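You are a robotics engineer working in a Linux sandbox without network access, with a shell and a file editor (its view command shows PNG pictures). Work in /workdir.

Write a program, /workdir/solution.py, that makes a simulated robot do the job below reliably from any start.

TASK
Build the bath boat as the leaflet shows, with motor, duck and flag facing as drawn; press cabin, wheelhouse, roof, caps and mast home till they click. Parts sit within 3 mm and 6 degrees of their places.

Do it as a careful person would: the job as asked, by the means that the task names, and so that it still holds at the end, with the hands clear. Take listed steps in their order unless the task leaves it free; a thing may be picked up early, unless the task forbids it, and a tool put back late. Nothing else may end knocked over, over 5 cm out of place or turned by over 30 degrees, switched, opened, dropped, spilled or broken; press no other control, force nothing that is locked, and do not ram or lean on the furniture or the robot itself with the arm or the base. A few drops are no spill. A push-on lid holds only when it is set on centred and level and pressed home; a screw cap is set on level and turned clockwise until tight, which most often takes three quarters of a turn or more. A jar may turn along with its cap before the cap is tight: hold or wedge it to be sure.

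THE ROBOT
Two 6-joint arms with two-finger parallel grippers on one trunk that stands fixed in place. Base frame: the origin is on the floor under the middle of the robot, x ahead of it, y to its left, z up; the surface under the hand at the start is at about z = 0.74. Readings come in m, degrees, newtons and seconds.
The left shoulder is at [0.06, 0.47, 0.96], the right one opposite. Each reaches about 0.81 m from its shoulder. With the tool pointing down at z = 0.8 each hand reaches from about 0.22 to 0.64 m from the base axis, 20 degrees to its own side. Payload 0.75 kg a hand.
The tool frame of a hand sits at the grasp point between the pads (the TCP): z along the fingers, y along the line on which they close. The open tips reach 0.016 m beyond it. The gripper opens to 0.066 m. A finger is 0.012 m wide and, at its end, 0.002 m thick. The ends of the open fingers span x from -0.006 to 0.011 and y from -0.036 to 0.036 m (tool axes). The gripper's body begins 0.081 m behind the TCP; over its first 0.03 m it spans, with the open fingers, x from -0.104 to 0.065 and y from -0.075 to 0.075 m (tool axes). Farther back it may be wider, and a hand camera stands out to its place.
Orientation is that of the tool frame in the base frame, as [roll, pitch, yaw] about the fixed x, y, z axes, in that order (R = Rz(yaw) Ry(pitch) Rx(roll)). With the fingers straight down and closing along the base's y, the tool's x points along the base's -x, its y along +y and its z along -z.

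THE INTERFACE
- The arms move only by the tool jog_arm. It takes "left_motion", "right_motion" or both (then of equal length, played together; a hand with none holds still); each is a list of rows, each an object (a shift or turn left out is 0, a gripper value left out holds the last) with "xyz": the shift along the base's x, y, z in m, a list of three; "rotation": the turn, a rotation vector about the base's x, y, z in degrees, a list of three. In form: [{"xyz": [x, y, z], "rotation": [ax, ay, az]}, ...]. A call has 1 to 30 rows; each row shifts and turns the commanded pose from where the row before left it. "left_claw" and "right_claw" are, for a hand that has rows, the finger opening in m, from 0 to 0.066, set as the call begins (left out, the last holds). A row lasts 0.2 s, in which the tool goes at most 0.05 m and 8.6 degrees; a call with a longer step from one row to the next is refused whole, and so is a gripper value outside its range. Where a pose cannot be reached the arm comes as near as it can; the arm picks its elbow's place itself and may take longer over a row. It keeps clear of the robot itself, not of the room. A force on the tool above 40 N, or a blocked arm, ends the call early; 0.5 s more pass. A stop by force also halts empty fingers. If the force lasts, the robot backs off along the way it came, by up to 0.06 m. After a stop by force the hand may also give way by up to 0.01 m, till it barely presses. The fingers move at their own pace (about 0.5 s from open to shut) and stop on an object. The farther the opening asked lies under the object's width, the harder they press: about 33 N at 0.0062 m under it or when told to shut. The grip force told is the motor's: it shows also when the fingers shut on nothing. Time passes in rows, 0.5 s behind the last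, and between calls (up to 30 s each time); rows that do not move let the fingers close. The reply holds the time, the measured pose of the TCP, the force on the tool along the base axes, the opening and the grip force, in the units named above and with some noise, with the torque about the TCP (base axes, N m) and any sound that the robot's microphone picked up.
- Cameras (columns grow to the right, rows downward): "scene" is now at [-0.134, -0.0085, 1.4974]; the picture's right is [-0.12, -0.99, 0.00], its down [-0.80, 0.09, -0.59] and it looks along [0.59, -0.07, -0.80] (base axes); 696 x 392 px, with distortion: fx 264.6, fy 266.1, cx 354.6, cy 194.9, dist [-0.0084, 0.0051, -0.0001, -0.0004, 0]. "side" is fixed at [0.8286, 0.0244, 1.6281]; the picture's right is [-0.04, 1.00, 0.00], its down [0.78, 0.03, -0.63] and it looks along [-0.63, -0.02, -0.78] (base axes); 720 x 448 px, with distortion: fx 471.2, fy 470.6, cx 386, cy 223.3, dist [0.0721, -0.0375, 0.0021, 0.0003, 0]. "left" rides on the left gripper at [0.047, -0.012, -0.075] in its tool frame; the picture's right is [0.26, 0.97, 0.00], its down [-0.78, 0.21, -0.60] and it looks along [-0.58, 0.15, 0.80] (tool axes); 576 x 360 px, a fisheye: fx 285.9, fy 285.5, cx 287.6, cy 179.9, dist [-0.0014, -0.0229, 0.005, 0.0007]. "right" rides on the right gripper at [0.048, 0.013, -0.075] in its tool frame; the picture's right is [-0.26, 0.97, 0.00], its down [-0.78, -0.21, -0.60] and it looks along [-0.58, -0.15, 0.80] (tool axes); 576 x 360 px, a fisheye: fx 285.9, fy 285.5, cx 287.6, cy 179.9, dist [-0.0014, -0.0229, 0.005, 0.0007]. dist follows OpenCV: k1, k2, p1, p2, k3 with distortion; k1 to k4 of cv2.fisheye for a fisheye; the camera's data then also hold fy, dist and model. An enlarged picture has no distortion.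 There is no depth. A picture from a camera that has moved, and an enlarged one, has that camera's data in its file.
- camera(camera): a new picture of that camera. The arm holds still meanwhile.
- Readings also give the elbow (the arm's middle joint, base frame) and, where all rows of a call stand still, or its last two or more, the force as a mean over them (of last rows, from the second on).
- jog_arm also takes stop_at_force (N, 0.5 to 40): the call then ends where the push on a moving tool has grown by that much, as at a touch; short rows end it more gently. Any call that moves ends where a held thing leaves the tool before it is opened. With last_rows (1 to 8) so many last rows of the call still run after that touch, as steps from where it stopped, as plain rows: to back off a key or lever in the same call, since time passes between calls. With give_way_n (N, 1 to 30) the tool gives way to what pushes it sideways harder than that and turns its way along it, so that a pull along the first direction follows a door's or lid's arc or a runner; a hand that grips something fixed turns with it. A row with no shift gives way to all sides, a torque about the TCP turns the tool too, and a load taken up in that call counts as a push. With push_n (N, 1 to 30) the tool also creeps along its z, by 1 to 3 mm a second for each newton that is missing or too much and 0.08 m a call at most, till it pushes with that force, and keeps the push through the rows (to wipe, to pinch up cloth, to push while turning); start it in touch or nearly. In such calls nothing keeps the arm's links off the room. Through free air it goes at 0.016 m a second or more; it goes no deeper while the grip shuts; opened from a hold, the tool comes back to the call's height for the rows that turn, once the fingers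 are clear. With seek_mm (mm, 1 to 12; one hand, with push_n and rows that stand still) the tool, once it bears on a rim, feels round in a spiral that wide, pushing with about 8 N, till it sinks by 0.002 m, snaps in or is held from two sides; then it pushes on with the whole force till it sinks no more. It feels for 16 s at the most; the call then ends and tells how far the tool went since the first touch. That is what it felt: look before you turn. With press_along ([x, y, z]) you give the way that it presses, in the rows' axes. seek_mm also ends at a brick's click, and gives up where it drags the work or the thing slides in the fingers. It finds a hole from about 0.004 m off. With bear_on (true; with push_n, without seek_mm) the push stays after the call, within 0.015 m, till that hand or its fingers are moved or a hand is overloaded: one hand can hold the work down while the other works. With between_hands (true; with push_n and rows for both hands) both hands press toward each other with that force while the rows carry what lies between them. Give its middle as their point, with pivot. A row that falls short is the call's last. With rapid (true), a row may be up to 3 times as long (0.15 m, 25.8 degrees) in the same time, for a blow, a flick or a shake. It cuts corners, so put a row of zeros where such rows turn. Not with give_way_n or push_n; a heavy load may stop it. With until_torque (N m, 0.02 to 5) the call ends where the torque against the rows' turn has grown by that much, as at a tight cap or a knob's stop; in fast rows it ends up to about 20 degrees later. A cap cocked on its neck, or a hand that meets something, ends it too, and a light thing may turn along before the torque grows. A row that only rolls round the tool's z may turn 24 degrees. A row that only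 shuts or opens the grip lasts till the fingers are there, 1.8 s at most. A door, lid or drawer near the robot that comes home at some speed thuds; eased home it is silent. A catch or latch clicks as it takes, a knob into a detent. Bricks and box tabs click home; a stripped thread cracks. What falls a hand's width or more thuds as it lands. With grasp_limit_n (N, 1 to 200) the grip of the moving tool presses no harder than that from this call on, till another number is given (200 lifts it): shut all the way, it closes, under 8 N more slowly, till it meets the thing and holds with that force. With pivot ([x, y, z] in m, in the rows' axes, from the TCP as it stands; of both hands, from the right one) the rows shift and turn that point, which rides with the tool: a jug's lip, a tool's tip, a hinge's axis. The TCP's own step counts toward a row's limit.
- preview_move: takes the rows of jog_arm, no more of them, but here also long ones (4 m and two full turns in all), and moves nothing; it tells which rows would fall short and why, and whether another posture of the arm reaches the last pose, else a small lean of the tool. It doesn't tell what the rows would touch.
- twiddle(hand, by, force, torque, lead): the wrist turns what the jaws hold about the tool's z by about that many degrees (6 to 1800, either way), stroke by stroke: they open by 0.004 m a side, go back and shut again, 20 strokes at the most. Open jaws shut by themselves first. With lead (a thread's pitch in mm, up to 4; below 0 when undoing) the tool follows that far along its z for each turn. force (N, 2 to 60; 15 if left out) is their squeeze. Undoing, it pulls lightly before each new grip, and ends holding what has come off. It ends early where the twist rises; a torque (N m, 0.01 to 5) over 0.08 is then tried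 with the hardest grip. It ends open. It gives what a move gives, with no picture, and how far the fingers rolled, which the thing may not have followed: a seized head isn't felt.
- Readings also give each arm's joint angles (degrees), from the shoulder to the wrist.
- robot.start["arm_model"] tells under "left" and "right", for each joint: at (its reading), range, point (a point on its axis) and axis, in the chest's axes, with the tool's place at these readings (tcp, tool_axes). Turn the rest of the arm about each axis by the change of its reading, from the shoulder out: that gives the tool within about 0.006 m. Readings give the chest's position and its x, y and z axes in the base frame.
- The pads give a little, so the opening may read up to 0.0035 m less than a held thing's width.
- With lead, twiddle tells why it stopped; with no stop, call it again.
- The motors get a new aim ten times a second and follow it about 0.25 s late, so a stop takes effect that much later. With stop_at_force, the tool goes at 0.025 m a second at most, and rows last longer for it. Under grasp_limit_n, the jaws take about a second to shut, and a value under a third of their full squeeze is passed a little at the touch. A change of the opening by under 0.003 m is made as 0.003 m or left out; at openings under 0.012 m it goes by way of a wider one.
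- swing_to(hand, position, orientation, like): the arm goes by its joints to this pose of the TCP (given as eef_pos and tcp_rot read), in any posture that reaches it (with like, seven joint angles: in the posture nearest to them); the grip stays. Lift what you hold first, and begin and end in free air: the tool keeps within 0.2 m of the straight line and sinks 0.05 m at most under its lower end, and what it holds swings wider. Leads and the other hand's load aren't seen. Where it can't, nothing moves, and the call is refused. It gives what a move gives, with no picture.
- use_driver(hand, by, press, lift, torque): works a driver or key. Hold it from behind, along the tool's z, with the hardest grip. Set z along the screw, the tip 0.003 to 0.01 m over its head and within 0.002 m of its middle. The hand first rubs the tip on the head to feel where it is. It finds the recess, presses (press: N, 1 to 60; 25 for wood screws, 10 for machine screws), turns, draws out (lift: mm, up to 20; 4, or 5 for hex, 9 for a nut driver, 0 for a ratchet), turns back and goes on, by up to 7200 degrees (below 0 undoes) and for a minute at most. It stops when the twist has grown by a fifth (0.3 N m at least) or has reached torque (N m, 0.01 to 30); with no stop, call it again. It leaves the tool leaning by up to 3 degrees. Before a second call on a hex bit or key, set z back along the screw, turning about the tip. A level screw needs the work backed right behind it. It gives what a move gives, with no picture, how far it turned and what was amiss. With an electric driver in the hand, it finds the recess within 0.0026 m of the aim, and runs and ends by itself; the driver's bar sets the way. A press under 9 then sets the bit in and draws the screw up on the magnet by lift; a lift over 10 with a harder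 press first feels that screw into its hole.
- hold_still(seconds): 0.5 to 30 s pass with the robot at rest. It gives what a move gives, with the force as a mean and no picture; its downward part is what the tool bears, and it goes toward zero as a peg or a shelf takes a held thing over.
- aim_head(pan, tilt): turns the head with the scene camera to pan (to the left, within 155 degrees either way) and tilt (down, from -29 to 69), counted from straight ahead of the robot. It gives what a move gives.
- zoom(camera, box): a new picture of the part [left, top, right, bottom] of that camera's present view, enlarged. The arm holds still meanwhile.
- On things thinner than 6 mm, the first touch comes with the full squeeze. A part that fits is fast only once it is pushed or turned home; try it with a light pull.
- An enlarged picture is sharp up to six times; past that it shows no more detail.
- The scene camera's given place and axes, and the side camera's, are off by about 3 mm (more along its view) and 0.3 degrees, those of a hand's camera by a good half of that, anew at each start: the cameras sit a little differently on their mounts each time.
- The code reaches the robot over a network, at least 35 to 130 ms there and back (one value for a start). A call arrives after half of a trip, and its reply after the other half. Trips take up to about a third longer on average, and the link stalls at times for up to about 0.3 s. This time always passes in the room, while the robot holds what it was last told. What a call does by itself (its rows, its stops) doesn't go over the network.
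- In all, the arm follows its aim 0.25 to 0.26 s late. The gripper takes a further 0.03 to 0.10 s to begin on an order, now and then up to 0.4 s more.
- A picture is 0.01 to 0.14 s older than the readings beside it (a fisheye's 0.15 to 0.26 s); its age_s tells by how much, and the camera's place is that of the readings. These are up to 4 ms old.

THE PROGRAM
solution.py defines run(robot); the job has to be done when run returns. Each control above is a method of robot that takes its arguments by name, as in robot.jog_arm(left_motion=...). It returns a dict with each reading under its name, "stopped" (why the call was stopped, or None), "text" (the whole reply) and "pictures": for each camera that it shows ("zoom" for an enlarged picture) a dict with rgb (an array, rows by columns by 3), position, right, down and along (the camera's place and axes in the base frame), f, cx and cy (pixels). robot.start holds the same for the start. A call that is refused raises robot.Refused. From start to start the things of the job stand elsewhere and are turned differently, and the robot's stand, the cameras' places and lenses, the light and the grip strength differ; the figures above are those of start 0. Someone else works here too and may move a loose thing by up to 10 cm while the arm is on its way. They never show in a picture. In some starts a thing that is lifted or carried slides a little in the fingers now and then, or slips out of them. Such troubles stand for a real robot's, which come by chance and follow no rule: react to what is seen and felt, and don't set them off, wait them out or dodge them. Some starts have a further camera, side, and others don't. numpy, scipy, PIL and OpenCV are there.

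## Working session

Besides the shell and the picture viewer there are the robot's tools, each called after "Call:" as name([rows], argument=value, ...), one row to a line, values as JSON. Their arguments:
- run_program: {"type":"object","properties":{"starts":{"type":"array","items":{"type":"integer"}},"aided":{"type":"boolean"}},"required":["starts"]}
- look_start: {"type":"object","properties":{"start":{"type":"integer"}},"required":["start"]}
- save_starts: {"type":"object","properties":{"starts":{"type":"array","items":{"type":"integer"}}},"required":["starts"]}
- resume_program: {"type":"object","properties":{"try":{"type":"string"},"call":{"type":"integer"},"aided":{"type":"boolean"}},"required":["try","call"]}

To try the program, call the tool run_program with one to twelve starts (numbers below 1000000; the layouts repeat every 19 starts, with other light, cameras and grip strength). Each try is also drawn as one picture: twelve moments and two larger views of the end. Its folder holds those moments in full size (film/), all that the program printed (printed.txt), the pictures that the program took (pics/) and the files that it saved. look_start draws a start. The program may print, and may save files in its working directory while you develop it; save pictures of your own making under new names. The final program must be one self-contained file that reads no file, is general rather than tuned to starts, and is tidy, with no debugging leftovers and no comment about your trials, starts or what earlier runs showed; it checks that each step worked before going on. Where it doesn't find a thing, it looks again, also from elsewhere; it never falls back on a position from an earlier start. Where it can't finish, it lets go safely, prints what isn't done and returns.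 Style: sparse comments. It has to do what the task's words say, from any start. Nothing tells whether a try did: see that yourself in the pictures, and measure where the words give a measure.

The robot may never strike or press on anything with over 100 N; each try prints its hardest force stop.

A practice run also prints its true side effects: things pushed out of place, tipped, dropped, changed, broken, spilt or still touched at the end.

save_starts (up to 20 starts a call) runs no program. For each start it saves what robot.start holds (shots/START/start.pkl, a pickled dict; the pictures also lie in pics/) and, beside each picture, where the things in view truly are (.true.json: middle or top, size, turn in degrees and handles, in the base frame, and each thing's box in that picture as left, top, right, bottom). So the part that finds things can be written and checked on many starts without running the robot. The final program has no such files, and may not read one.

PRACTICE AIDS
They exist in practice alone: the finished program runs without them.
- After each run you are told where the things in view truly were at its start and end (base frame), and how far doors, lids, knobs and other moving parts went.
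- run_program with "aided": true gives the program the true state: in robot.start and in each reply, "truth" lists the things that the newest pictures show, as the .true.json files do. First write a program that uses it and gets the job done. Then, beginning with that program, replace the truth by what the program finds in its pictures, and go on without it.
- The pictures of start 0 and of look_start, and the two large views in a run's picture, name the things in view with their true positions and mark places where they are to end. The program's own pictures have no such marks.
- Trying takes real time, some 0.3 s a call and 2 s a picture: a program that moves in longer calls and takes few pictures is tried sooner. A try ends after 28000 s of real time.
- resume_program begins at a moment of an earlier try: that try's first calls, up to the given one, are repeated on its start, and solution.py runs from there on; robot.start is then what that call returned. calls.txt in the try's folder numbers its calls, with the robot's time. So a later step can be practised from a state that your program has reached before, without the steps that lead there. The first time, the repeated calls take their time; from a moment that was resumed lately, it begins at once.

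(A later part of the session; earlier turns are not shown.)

```bash
cd /workdir; ls; ls src exp runs; wc -l src/*.py; cat src/a_math.py src/b_shape.py
```

```text
an1.py
an2.py
an3.py
an4.py
an5.py
arm1.pkl
arm1.py
armfit.py
calib0.py
calib1.py
col0.py
col1.py
det1.py
dev.py
ds.py
exp
fingfit.py
fitall.py
hull0.pkl
kin0.py
mont.py
par.json
parfit.py
parts0.pkl
pics
plot.py
runs
shots
showtrue.py
solution.py
src
start0
t.py
tri.py
truthlib.py
exp:
collect.py
ctl.py
e_fit_old.py
pmodels.py
rig.py
survey.py
tiny.py

runs:
002_start0
003_start0
003_start1
003_start2
003_start3
004_start0
004_start15
004_start7
004_start9
005_start1
005_start4
006_start1
007_start0
007_start1
007_start2
007_start3
007_start4
007_start5
007_start6
007_start7
007_start8
007_start9
008_start10
008_start11
008_start12
008_start13
008_start14
008_start15
008_start16
008_start17
008_start18

src:
a_math.py
b_shape.py
c_colour.py
c_parts.py
d_view.py
e_fit.py
f_find.py
k_kin.py
   99 src/a_math.py
  100 src/b_shape.py
   58 src/c_colour.py
  219 src/c_parts.py
  196 src/d_view.py
  112 src/e_fit.py
   79 src/f_find.py
   59 src/k_kin.py
  922 total
import functools
import itertools
import math

import cv2
import numpy as np
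from scipy.ndimage import gaussian_filter
from scipy.spatial import ConvexHull, Delaunay, cKDTree
from scipy.spatial.transform import Rotation

MM = 0.001
DEG = math.pi / 180
EX, EY, EZ = np.eye(3)


def unit(v):
    v = np.asarray(v, float)
    return v / np.maximum(np.linalg.norm(v, axis=-1, keepdims=True), 1e-12)


def rot(v):
    return cv2.Rodrigues(np.asarray(v, float).reshape(3, 1).copy())[0]


def rotvec(R):
    return Rotation.from_matrix(R).as_rotvec()


def rx(a):
    c, s = math.cos(a), math.sin(a)
    return np.array([[1, 0, 0], [0, c, -s], [0, s, c]])


def ry(a):
    c, s = math.cos(a), math.sin(a)
    return np.array([[c, 0, s], [0, 1, 0], [-s, 0, c]])


def rz(a):
    c, s = math.cos(a), math.sin(a)
    return np.array([[c, -s, 0], [s, c, 0], [0, 0, 1]])


def pose(p=(0, 0, 0), R=None):
    T = np.eye(4)
    T[:3, 3] = p
    if R is not None:
        T[:3, :3] = R
    return T


def inv(T):
    return pose(-T[:3, :3].T @ T[:3, 3], T[:3, :3].T)


def apply(T, P):
    return P @ T[:3, :3].T + T[:3, 3]


def shifted(T, d):
    return pose(T[:3, 3] + d, T[:3, :3])


def gap(A, B):
    """Shift and turn that take pose A to pose B."""
    return np.r_[B[:3, 3] - A[:3, 3], rotvec(B[:3, :3] @ A[:3, :3].T)]


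def moved(T, d):
    return pose(T[:3, 3] + d[:3], rot(d[3:]) @ T[:3, :3])


def norm(v):
    return float(np.linalg.norm(v))


def angle(a, b):
    return math.acos(float(np.clip(unit(a) @ unit(b), -1, 1)))


def wrap(a):
    return (a + math.pi) % (2 * math.pi) - math.pi


def heading(T):
    return math.atan2(T[1, 0], T[0, 0])


def align(a, b):
    """Smallest rotation that takes direction a to direction b."""
    axis = np.cross(unit(a), unit(b))
    if norm(axis) < 1e-9:
        axis = np.cross(a, EX if abs(unit(a)[0]) < 0.9 else EY)
    return rot(unit(axis) * angle(a, b))


def skew(v):
    return np.array([[0, -v[2], v[1]], [v[2], 0, -v[0]], [-v[1], v[0], 0]])


# ---------------------------------------------------------------- shapes (drawn in mm)

BLUE, GREEN, RED, WHITE, BROWN, YELLOW, ORANGE, BLACK, STEEL, NAVY, WOOD, GREY, HAND = range(13)


def rect(x0, x1, y0, y1):
    return np.array([[x0, y0], [x1, y0], [x1, y1], [x0, y1]], float)


def square(half, x=0.0, y=0.0):
    return rect(x - half, x + half, y - half, y + half)


def circle(r, x=0.0, y=0.0, n=32):
    a = np.arange(n) * 2 * math.pi / n
    r = r * (1 + (math.pi / n) ** 2 / 3)
    return np.c_[x + r * np.cos(a), y + r * np.sin(a)]


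def level(outline, z):
    return np.c_[outline, np.full(len(outline), float(z))]


class Shape:
    """A surface of flat quadrilaterals, with the creases and colours a camera sees of it."""

    def __init__(self):
        self.corners, self.colours, self.keys = [], [], []

    def face(self, points, colour, key=None):
        self.corners.append([points[min(i, len(points) - 1)] for i in range(4)])
        self.colours.append(colour)
        self.keys.append(key)

    def loft(self, rings, colour, T=None, smooth=False):
        rings = [apply(T, r) for r in rings] if T is not None else rings
        n, first = len(rings[0]), len(self.keys)
        for k, (a, b) in enumerate(zip(rings, rings[1:])):
            for i in range(n):
                j = (i + 1) % n
                tint = colour(k, i) if callable(colour) else colour
                flat = n < 12 or abs(np.cross(a[1] - a[0], a[2] - a[0]) @ (b[0] - a[0])) < 1e-9
                self.face([a[i], a[j], b[j], b[i]], tint,
                          (first, tint) if smooth else None if flat else (first, k, tint))
        return self

    def cover(self, outline, z, colour, holes=(), up=True, T=None):
        points = np.vstack([outline, *holes])
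        for corners in Delaunay(points).simplices:
            mid = tuple(points[corners].mean(0))
            if all(cv2.pointPolygonTest(h.astype(np.float32), mid, False) < 0 for h in holes):
                P = level(points[corners], z)[::1 if up else -1]
                self.face(P if T is None else apply(T, P), colour)
        return self

    def prism(self, sections, colour, T=None):
        self.loft([level(o, z) for o, z in sections], colour, T)
        self.cover(*sections[0], colour, up=False, T=T)
        return self.cover(*sections[-1], colour, T=T)

    def box(self, x0, x1, y0, y1, z0, z1, colour, T=None):
        return self.prism([(rect(x0, x1, y0, y1), z0), (rect(x0, x1, y0, y1), z1)], colour, T)

    def lathe(self, profile, colour, T=None, smooth=False, n=32):
        return self.loft([level(circle(r, n=n), z) for r, z in profile], colour, T, smooth)

    def done(self):
        raw = np.array(self.corners, float)
        normals = np.cross(raw[:, 2] - raw[:, 0], raw[:, 3] - raw[:, 1])
        self.areas = np.linalg.norm(normals, axis=1) / 2 * MM * MM
        self.normals = unit(normals)
        self.colours = np.array(self.colours)
        planes = np.round(np.c_[self.normals * 50, (self.normals * raw[:, 0]).sum(1) * 5 + 0.013])
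        names = {}
        self.patches = np.array([names.setdefault(key or (*plane, c), len(names))
                                 for key, plane, c in zip(self.keys, planes.tolist(), self.colours)])
        _, self.firsts, index = np.unique(np.round(raw.reshape(-1, 3), 3), axis=0,
                                          return_index=True, return_inverse=True)
        self.points = raw.reshape(-1, 3)[self.firsts] * MM
        self.quads = index.reshape(-1, 4)
        self.offsets = (self.normals * self.points[self.quads[:, 0]]).sum(1)
        sides = {}
        for f, quad in enumerate(self.quads.tolist()):
            for a, b in zip(quad, quad[1:] + quad[:1]):
                if a != b:
                    sides.setdefault((min(a, b), max(a, b)), []).append(f)
        self.edges = np.array([(*ends, faces[i], faces[min(i + 1, len(faces) - 1)])
                               for ends, faces in sides.items() for i in range(0, len(faces), 2)])
        f, g = self.edges[:, 2:].T
        self.creased = (self.patches[f] != self.patches[g]) | (f == g)
        self.low, self.high = self.points.min(0), self.points.max(0)
        self.middle = (self.low + self.high) / 2
        self.radius = float(np.linalg.norm(self.points - self.middle, axis=1).max())
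        self.convex = self.points[ConvexHull(self.points).vertices]
        return self


def middle(shape, T):
    return apply(T, shape.middle)
```

```bash
cd /workdir; cat src/c_colour.py src/c_parts.py
```

```text
# ---------------------------------------------------------------- colours

# Red, green, blue in plain light; log gloss; spread of brightness; share in deep shade.
PAINTS = {
    BLUE: (59, 101, 161, -3.6, 0.45, 0.4), GREEN: (68, 129, 61, -4.1, 0.45, 0.35),
    RED: (155, 37, 24, -4.2, 0.5, 0.5), WHITE: (202, 183, 160, -3.6, 0.5, 0.3),
    BROWN: (124, 77, 53, -4.8, 0.45, 0.2), YELLOW: (177, 127, 9, -4.3, 0.45, 0.5),
    ORANGE: (191, 96, 20, -4.0, 0.42, 0.5), BLACK: (46, 41, 37, -5.0, 0.8, 0.25),
    STEEL: (125, 115, 105, -3.6, 0.9, 0.15), NAVY: (38, 57, 73, -4.8, 0.45, 0.3),
    WOOD: (168, 122, 78, -5.5, 0.45, 0.12), GREY: (126, 116, 106, -3.9, 0.42, 0.12),
    HAND: (34, 29, 24, -6.5, 0.65, 0.45)}
BINS = 48
PAINT_WEIGHT = 0.15


def exposure_gain(rgb):
    r, g, b = rgb[::7, ::7].reshape(-1, 3).T + 1.0
    wood = (r > 1.1 * g) & (r < 1.6 * g) & (g > 1.3 * b) & (g < 1.9 * b) & (g > 70)
    return float(np.clip(130 / np.percentile(g[wood], 70), 0.55, 1.4)) if wood.mean() > 0.1 else 1.0


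def colour_bin(rgb):
    i = (np.sqrt(np.clip(rgb, 0, 255) / 255) * (BINS - 1) + 0.5).astype(np.int32)
    return (i[..., 0] * BINS + i[..., 1]) * BINS + i[..., 2]


@functools.lru_cache(None)
def colour_odds():
    """For each paint and pixel colour: log odds of that paint against the usual background."""
    chance = np.random.default_rng(1)
    n, u = chance.normal(size=(60000, 6)), chance.random((60000, 3))
    density = []
    for *rgb, gloss, wide, deep in PAINTS.values():
        shade = np.clip(1 - u[:, 0] / deep, 0, 1)
        warm = 0.6 * deep * u[:, 1] ** 3 + 0.4 * shade * u[:, 2] + 0.11 * n[:, 4]
        light = np.exp((wide * n[:, 0] - 3.5 * shade ** 2)[:, None] + 0.055 * n[:, 1:4] + np.outer(warm, [1, 0, -1.15]))
        glare = np.outer(np.exp(np.minimum(gloss + 1.3 * n[:, 5], -0.3)), [1.2, 1, 0.85])
        seen = 255 * np.minimum(((np.array(rgb) / 255) ** 2.2 + glare) * light, 1) ** (1 / 2.2)
        counts = np.bincount(colour_bin(seen), minlength=BINS ** 3).reshape(BINS, BINS, BINS) / len(n)
        density.append((0.9 * gaussian_filter(counts, 0.7) + 0.1 * gaussian_filter(counts, 2.0)).ravel() + 1e-7)
    density = np.array(density)
    usual = 0.3 * density[WOOD] + 0.3 * density[GREY] + 0.4 * density.mean(0) + 1e-6
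    odds = np.clip(np.log(density / usual), -4, 2.5)
    return np.vstack([odds, np.zeros(BINS ** 3)]).astype(np.float32)


def colour_agreement(view, line, colours):
    """How well the paints expected on the two sides suit an edge at each place of these lines."""
    bins = colour_bin(view.sample(view.smooth, line))
    odds = colour_odds()
    before, after = bins[:, :-6], bins[:, 6:]
    a, b = colours.T[:, :, None]
    right = odds[a, before] + odds[b, after]
    spill = np.where(a == b, 0, np.maximum(odds[a, after] - odds[b, after], 0)
                     + np.maximum(odds[b, before] - odds[a, before], 0))
    return 0.12 + 0.88 / (1 + np.exp(-1.2 * (np.minimum(right, 1.0) + 2.0 - 1.3 * spill)))


# ---------------------------------------------------------------- the kit

def hull_shape():
    half = [(-80, -42), (55.4, -42), (85.5, -35), (110.5, -19)]
    outline = np.array(half + [(125.4, 0)] + [(x, -y) for x, y in half[::-1]])
    pockets = [rect(-47.1, -13.1, -13, 13), circle(12, 18.2)]
    s = Shape().loft([level(outline, 0), level(outline, 30)], BLUE)
    s.cover(outline, 30, BLUE, pockets).cover(outline, 0, BLUE, up=False)
    for pocket in pockets:
        s.loft([level(pocket, 30), level(pocket, 14)], BLUE).cover(pocket, 14, BLUE)
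    for x, y in itertools.product((-56.9, 40.9), (-21.7, 21.7)):
        s.prism([(square(2.95, x, y), 30), (square(2.95, x, y), 34.2), (square(1.5, x, y), 37.3)], BLUE)
    s.lathe([(7.7, 30), (7.7, 45.9), (4.4, 45.9), (4.4, 30), (0, 30)], BLUE, pose([90.6, 0, 0]))
    for y in ((-32.1, -26.2), (26.2, 32.1)):
        s.box(-125.7, -80, *y, 12.8, 31.1, BLUE)
        for foot, tip in (((-125.7, -116.2), (-125.7, -119)), ((-108.9, -99.5), (-106.1, -99.5))):
            s.prism([(rect(*foot, *y), 31.1), (rect(*foot, *y), 40.1), (rect(*tip, *y), 45.3)], BLUE)
    rail = outline + 0.55 * unit(outline - np.c_[np.minimum(outline[:, 0], 70), np.zeros(9)])
    rail[[0, -1], 0] += 1.5
    for a, b in zip(rail, rail[1:]):
        s.lathe([(1.2, 0), (1.2, norm(b - a))], WHITE, pose([*a, 22.3], align(EZ, np.r_[b - a, 0])), n=12)
    return s


def motor_shape():
    body = rect(-16, 16, -12, 12)
    gear = circle(1, n=24) * np.where(np.arange(24) % 2, 5.0, 6.5)[:, None] - [7.8, 0]
    s = Shape().prism([(rect(-14.5, 14.5, -10.5, 10.5), 0), (body, 3), (body, 30)], GREEN)
    return s.loft([level(gear, 30), level(gear, 32.3), level(0 * gear - [7.8, 0], 32.3)], WHITE)


def ballast_shape():
    return Shape().lathe([(0, 0), (9.5, 0), (11, 1.5), (11, 28.6), (9.5, 30.1), (0, 30.1)], STEEL)


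def wheel_shape():
    s = Shape().lathe([(5.5, -19), (5.5, 19)], RED, n=16)
    for T in (None, pose(R=rx(math.pi))):
        s.lathe([(0, 19.1), (27, 19.1), (27, 22), (0, 22)], RED, T, n=40)
        s.lathe([(3, 22), (3, 34.5), (2.4, 35), (0, 35)], STEEL, T, n=16)
    for k in range(8):
        s.box(4, 26, -1, 1, -19.1, 19.1, RED, pose(R=rz(k * 45 * DEG)))
    return s


def cabin_shape():
    outer, inner = rect(-55, 55, -28, 28), rect(-52.3, 52.3, -25.3, 25.3)
    s = Shape().loft([level(inner, 23), level(inner, 0), level(outer, 0), level(outer, 26)], WHITE)
    s.cover(outer, 26, WHITE).cover(inner, 23, WHITE, up=False)
    for x in (-40, -10):
        s.lathe([(3.9, 26), (3.9, 78), (2.8, 79.2), (0, 79.2)], WHITE, pose([x, 0, 0]), n=20)
    for x, side in itertools.product(range(-40, 41, 20), (1, -1)):
        s.lathe([(5, 0), (0, 0)], NAVY, pose([x, side * 28.2, 13], rx(-side * 90 * DEG)), n=16)
    return s


def deck_shape():
    corners = np.repeat([[52, 23], [-52, 23], [-52, -23], [52, -23]], 5, 0)
    a = (np.arange(20) // 5 + np.arange(20) % 5 / 4) * 90 * DEG
    outline = corners + 6 * np.c_[np.cos(a), np.sin(a)]
    holes = [circle(4.5, x, n=20) for x in (-40, -10)]
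    s = Shape().loft([level(outline, 0), level(outline, 8)], BROWN, smooth=True)
    s.cover(outline, 8, BROWN, holes).cover(outline, 0, BROWN, holes, up=False)
    for hole in holes:
        s.loft([level(hole, 8), level(hole, 0)], BROWN)
    s.prism([(square(14, 30.7), 8), (square(14, 30.7), 11.7), (square(12.3, 30.7), 13.5)], BROWN)
    return s.lathe([(3, 13.5), (3, 20.8), (1.7, 22), (0, 22)], BROWN, pose([30.7, 0, 0]), n=16)


def duck_shape():
    s = Shape().lathe([(0, 9), (3.4, 9), (3.4, 1), (4.4, 0), (8.3, 0), (8.3, 1)], YELLOW, n=24)
    s.lathe([(8.3, 1), (8.3, 8.5), (7.9, 12), (5.5, 14.6), (4, 15)], YELLOW, smooth=True, n=24)
    s.lathe([(4, 14.5), (6.6, 16.5), (7.1, 19), (6.6, 21.6), (4.2, 24.4)], YELLOW, smooth=True, n=24)
    s.lathe([(0, 24.4), (5.3, 24.4), (5.3, 27), (0, 27)], WHITE, n=24)
    for y in (-3.6, 3.6):
        s.lathe([(0, -1), (0.8, -0.5), (0.8, 0.5), (0, 1)], BLACK, pose([5.7, y, 21.2]), smooth=True, n=8)
    return s.box(5, 11.5, -2.8, 2.8, 17.2, 19.3, ORANGE)


def wheelhouse_shape():
    s = Shape()
    for low, high in ((0, 16), (36.2, 42)):
        s.loft([level(square(a), z) for a, z in ((14.4, low), (17, low), (17, high), (14.4, high), (14.4, low))], WHITE)
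    for k in range(4):
        s.box(13.1, 17, 13.1, 17, 16, 36.2, WHITE, pose(R=rz(k * 90 * DEG)))
    return s


def roof_shape():
    s = Shape().prism([(square(20), 6.4), (square(20), 13.8), (square(18.8), 15)], RED)
    return s.prism([(square(12.5), 0), (square(14), 2), (square(14), 6.4)], RED)


def funnel_shape():
    profile = [(5.5, 0), (11, 0), (11, 12.8), (11, 23.2), (11, 36), (5.5, 36), (4.6, 35), (4.6, 1), (5.5, 0)]
    return Shape().lathe(profile, lambda k, _: RED if k == 2 else BLACK)


def cap_shape():
    profile = [(0, 9.5), (4.2, 9.5), (4.2, 1), (5.2, 0), (12, 0), (12, 11.9), (11, 13), (8, 13), (0, 13)]
    return Shape().lathe(profile, lambda k, _: BLACK if k == 7 else ORANGE)


def ring_shape():
    profile = [(13 + 4.85 * math.cos(a), 5 + 4.85 * math.sin(a)) for a in np.arange(17) * 22.5 * DEG]
    return Shape().lathe(profile, lambda _, i: WHITE if i % 9 < 3 else ORANGE, smooth=True, n=36)


def mast_shape():
    flag = np.array([[-3.6, 70.4], [-3.6, 90], [-28.1, 80]])
    s = Shape().lathe([(0, 0), (2.6, 0), (3.9, 1.2), (3.9, 38), (8.5, 38), (8.5, 52), (3.9, 52),
                       (3.9, 91.4), (3.3, 92), (0, 92)], WHITE, n=20)
    return s.prism([(flag, -0.3), (flag, 0.3)], GREEN, pose(R=rx(90 * DEG)))


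def board_shape():
    return Shape().box(-135, 135, -125, 125, 0, 8, GREY)


def leaflet_shape():
    return Shape().box(0, 3, -210, 210, 0, 297, WHITE, pose([0, 0, 1.5], ry(30 * DEG)))


def finger_shape(side):
    sections = [(-81, -12, 30, 6, 27), (-61, -22, 31, 6, 28), (-56, -24, 32.5, 6, 28), (-51, -23, 28.5, 6, 28),
                (-46, -22, 23.5, 6, 28), (-41, -21.2, 20.2, 5.5, 27), (16, -1.2, 8.85, 0, 1.55)]
    return Shape().prism([(rect(a, b, *sorted((side * c, side * d))), z) for z, a, b, c, d in sections], HAND)


def slab(profile, y0, y1):
    """A block of the hand, from its outline in the tool's x and z."""
    outline = np.array(profile, float)
    outline = outline[ConvexHull(outline).vertices]
    return Shape().prism([(outline, -y1), (outline, -y0)], HAND, pose(R=rx(90 * DEG))).done()


FINGERS = {side: finger_shape(side).done() for side in (1, -1)}
HOUSING = [slab([(-27, -81), (40, -81), (46, -108), (-32, -108)], -77, 77),
           slab([(-36, -108), (24, -108), (30, -210), (-30, -210)], -30, 30),
           slab([(-102, -97), (-112, -121), (-72, -143), (-33, -136), (-33, -120)], -24, 24)]
LENS = {side: slab([(57, -68), (67, -84), (48, -100), (38, -84)], -13 * side - 14, -13 * side + 14) for side in (1, -1)}
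STAND = Shape().box(-240, 178, -605, 605, 600, 835, HAND).done()


def tipped(lean, side=0):
    """The direction, in a part's own axes, that points down when it lies so."""
    return rz(side * DEG) @ np.array([math.sin(lean * DEG), 0, -math.cos(lean * DEG)])


def about(point, R):
    return pose(np.multiply(point, MM), R) @ pose(np.multiply(point, -MM))


class Grip:
    """Where the fingertips pinch a part, along which line, and how wide it is there."""

    def __init__(self, point, axis, width, builds=True, cost=0.0):
        self.point, self.axis, self.width = np.multiply(point, MM), np.array(axis, float), width * MM
        self.builds, self.cost = builds, cost


def all_round(z, width, **more):
    return [Grip([0, 0, z], rz(a * DEG) @ EY, width, **more) for a in range(0, 180, 15)]


def both_ways(z, along_x, along_y, **more):
    return [Grip([0, 0, z], EX, along_x, **more), Grip([0, 0, z], EY, along_y, **more)]


class Kind:
    """rests: how it can lie, best way first. folds: turns about z in which it looks the same, and in which it fits.

    twins: turns after which it looks nearly the same."""

    def __init__(self, name, shape, paint, grips=(), rests=((0, 0),), folds=(1, 1), flips=False, twins=()):
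        self.name, self.shape, self.paint, self.grips = name, shape.done(), paint, grips
        self.rests = [tipped(*rest) for rest in rests]
        self.folds, self.round, self.twins = folds[0], folds[0] > 8, twins
        self.fits = [pose(R=rz(2 * math.pi * k / folds[1])) for k in range(folds[1])]
        if flips:
            self.fits += [S @ about(self.shape.middle / MM, rx(math.pi)) for S in self.fits]


def spins(*degrees):
    return [pose(R=rz(a * DEG)) for a in degrees]


SIDES = [(90, a) for a in range(0, 360, 90)]
HULL = Kind("hull", hull_shape(), BLUE,
            [Grip([-3.4, 0, 21], EX, 19.3)] + [Grip([18.2, y, 21], EY, 30, cost=1.0) for y in (-27, 27)])
MOTOR = Kind("motor", motor_shape(), GREEN, both_ways(21.5, 32, 24) + both_ways(16, 32, 24, builds=False),
             [(0, 0), *SIDES, (180, 0)],
             twins=[about([0, 0, 15], ry(a * 90 * DEG) @ rz(b * math.pi)) for a in range(4) for b in (0, 1)][1:])
BALLAST = Kind("ballast", ballast_shape(), STEEL,
               all_round(21.5, 22) + all_round(8.5, 22) + all_round(15, 22, builds=False),
               [(0, 0), (90, 0)], (24, 24), True)
WHEEL = Kind("paddle wheel", wheel_shape(), RED,
             [Grip(rz(a * DEG) @ [17, 0, 0], EZ, 44) for a in range(0, 360, 15)]
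             + all_round(29, 6, builds=False) + all_round(-29, 6, builds=False),
             [(90, 0), (90, 22), (26, 0), (26, 22)], (8, 24), True, spins(15, 30))
CABIN = Kind("cabin", cabin_shape(), WHITE,
             [Grip([0, 0, 14], EY, 56)] + [Grip([-25, 0, z], EX, 37.8, builds=False) for z in (40, 52)],
             [(0, 0), (90, 90), (90, 270)], twins=spins(180))
DECK = Kind("deck", deck_shape(), BROWN, [Grip([x, 0, 5], EY, 58, cost=abs(x) / 20) for x in (0, -20, 20)],
            twins=spins(180))
DUCK = Kind("duck", duck_shape(), YELLOW, all_round(6, 16.6) + all_round(9, 16.6, builds=False),
            [(0, 0)] + [(97, a) for a in range(60, 301, 60)], twins=spins(*range(30, 360, 30)))
WHEELHOUSE = Kind("wheelhouse", wheelhouse_shape(), WHITE, both_ways(10, 34, 34), [(0, 0), (90, 0), (180, 0)], (4, 4),
                  twins=[about([0, 0, 21], rx(math.pi))])
ROOF = Kind("roof", roof_shape(), RED, both_ways(10.5, 40, 40), [(0, 0), (90, 0), (180, 0)], (4, 4))
FUNNEL = Kind("funnel", funnel_shape(), BLACK, all_round(22, 22) + all_round(14, 22), [(0, 0), (90, 0)], (24, 24), True)
CAP = Kind("cap", cap_shape(), ORANGE, all_round(6, 24), [(0, 0), (90, 0), (180, 0)], (24, 24))
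RING = Kind("life ring", ring_shape(), ORANGE, all_round(5, 35.7), [(0, 0)], (4, 24), True, spins(30, 60))
MAST = Kind("mast", mast_shape(), WHITE, all_round(45, 17), [(90, a) for a in (80, 110, 250, 280)],
            twins=spins(*range(40, 360, 40)))
BOARD = Kind("board", board_shape(), GREY, folds=(2, 2))
LEAFLET = Kind("leaflet", leaflet_shape(), WHITE)
```

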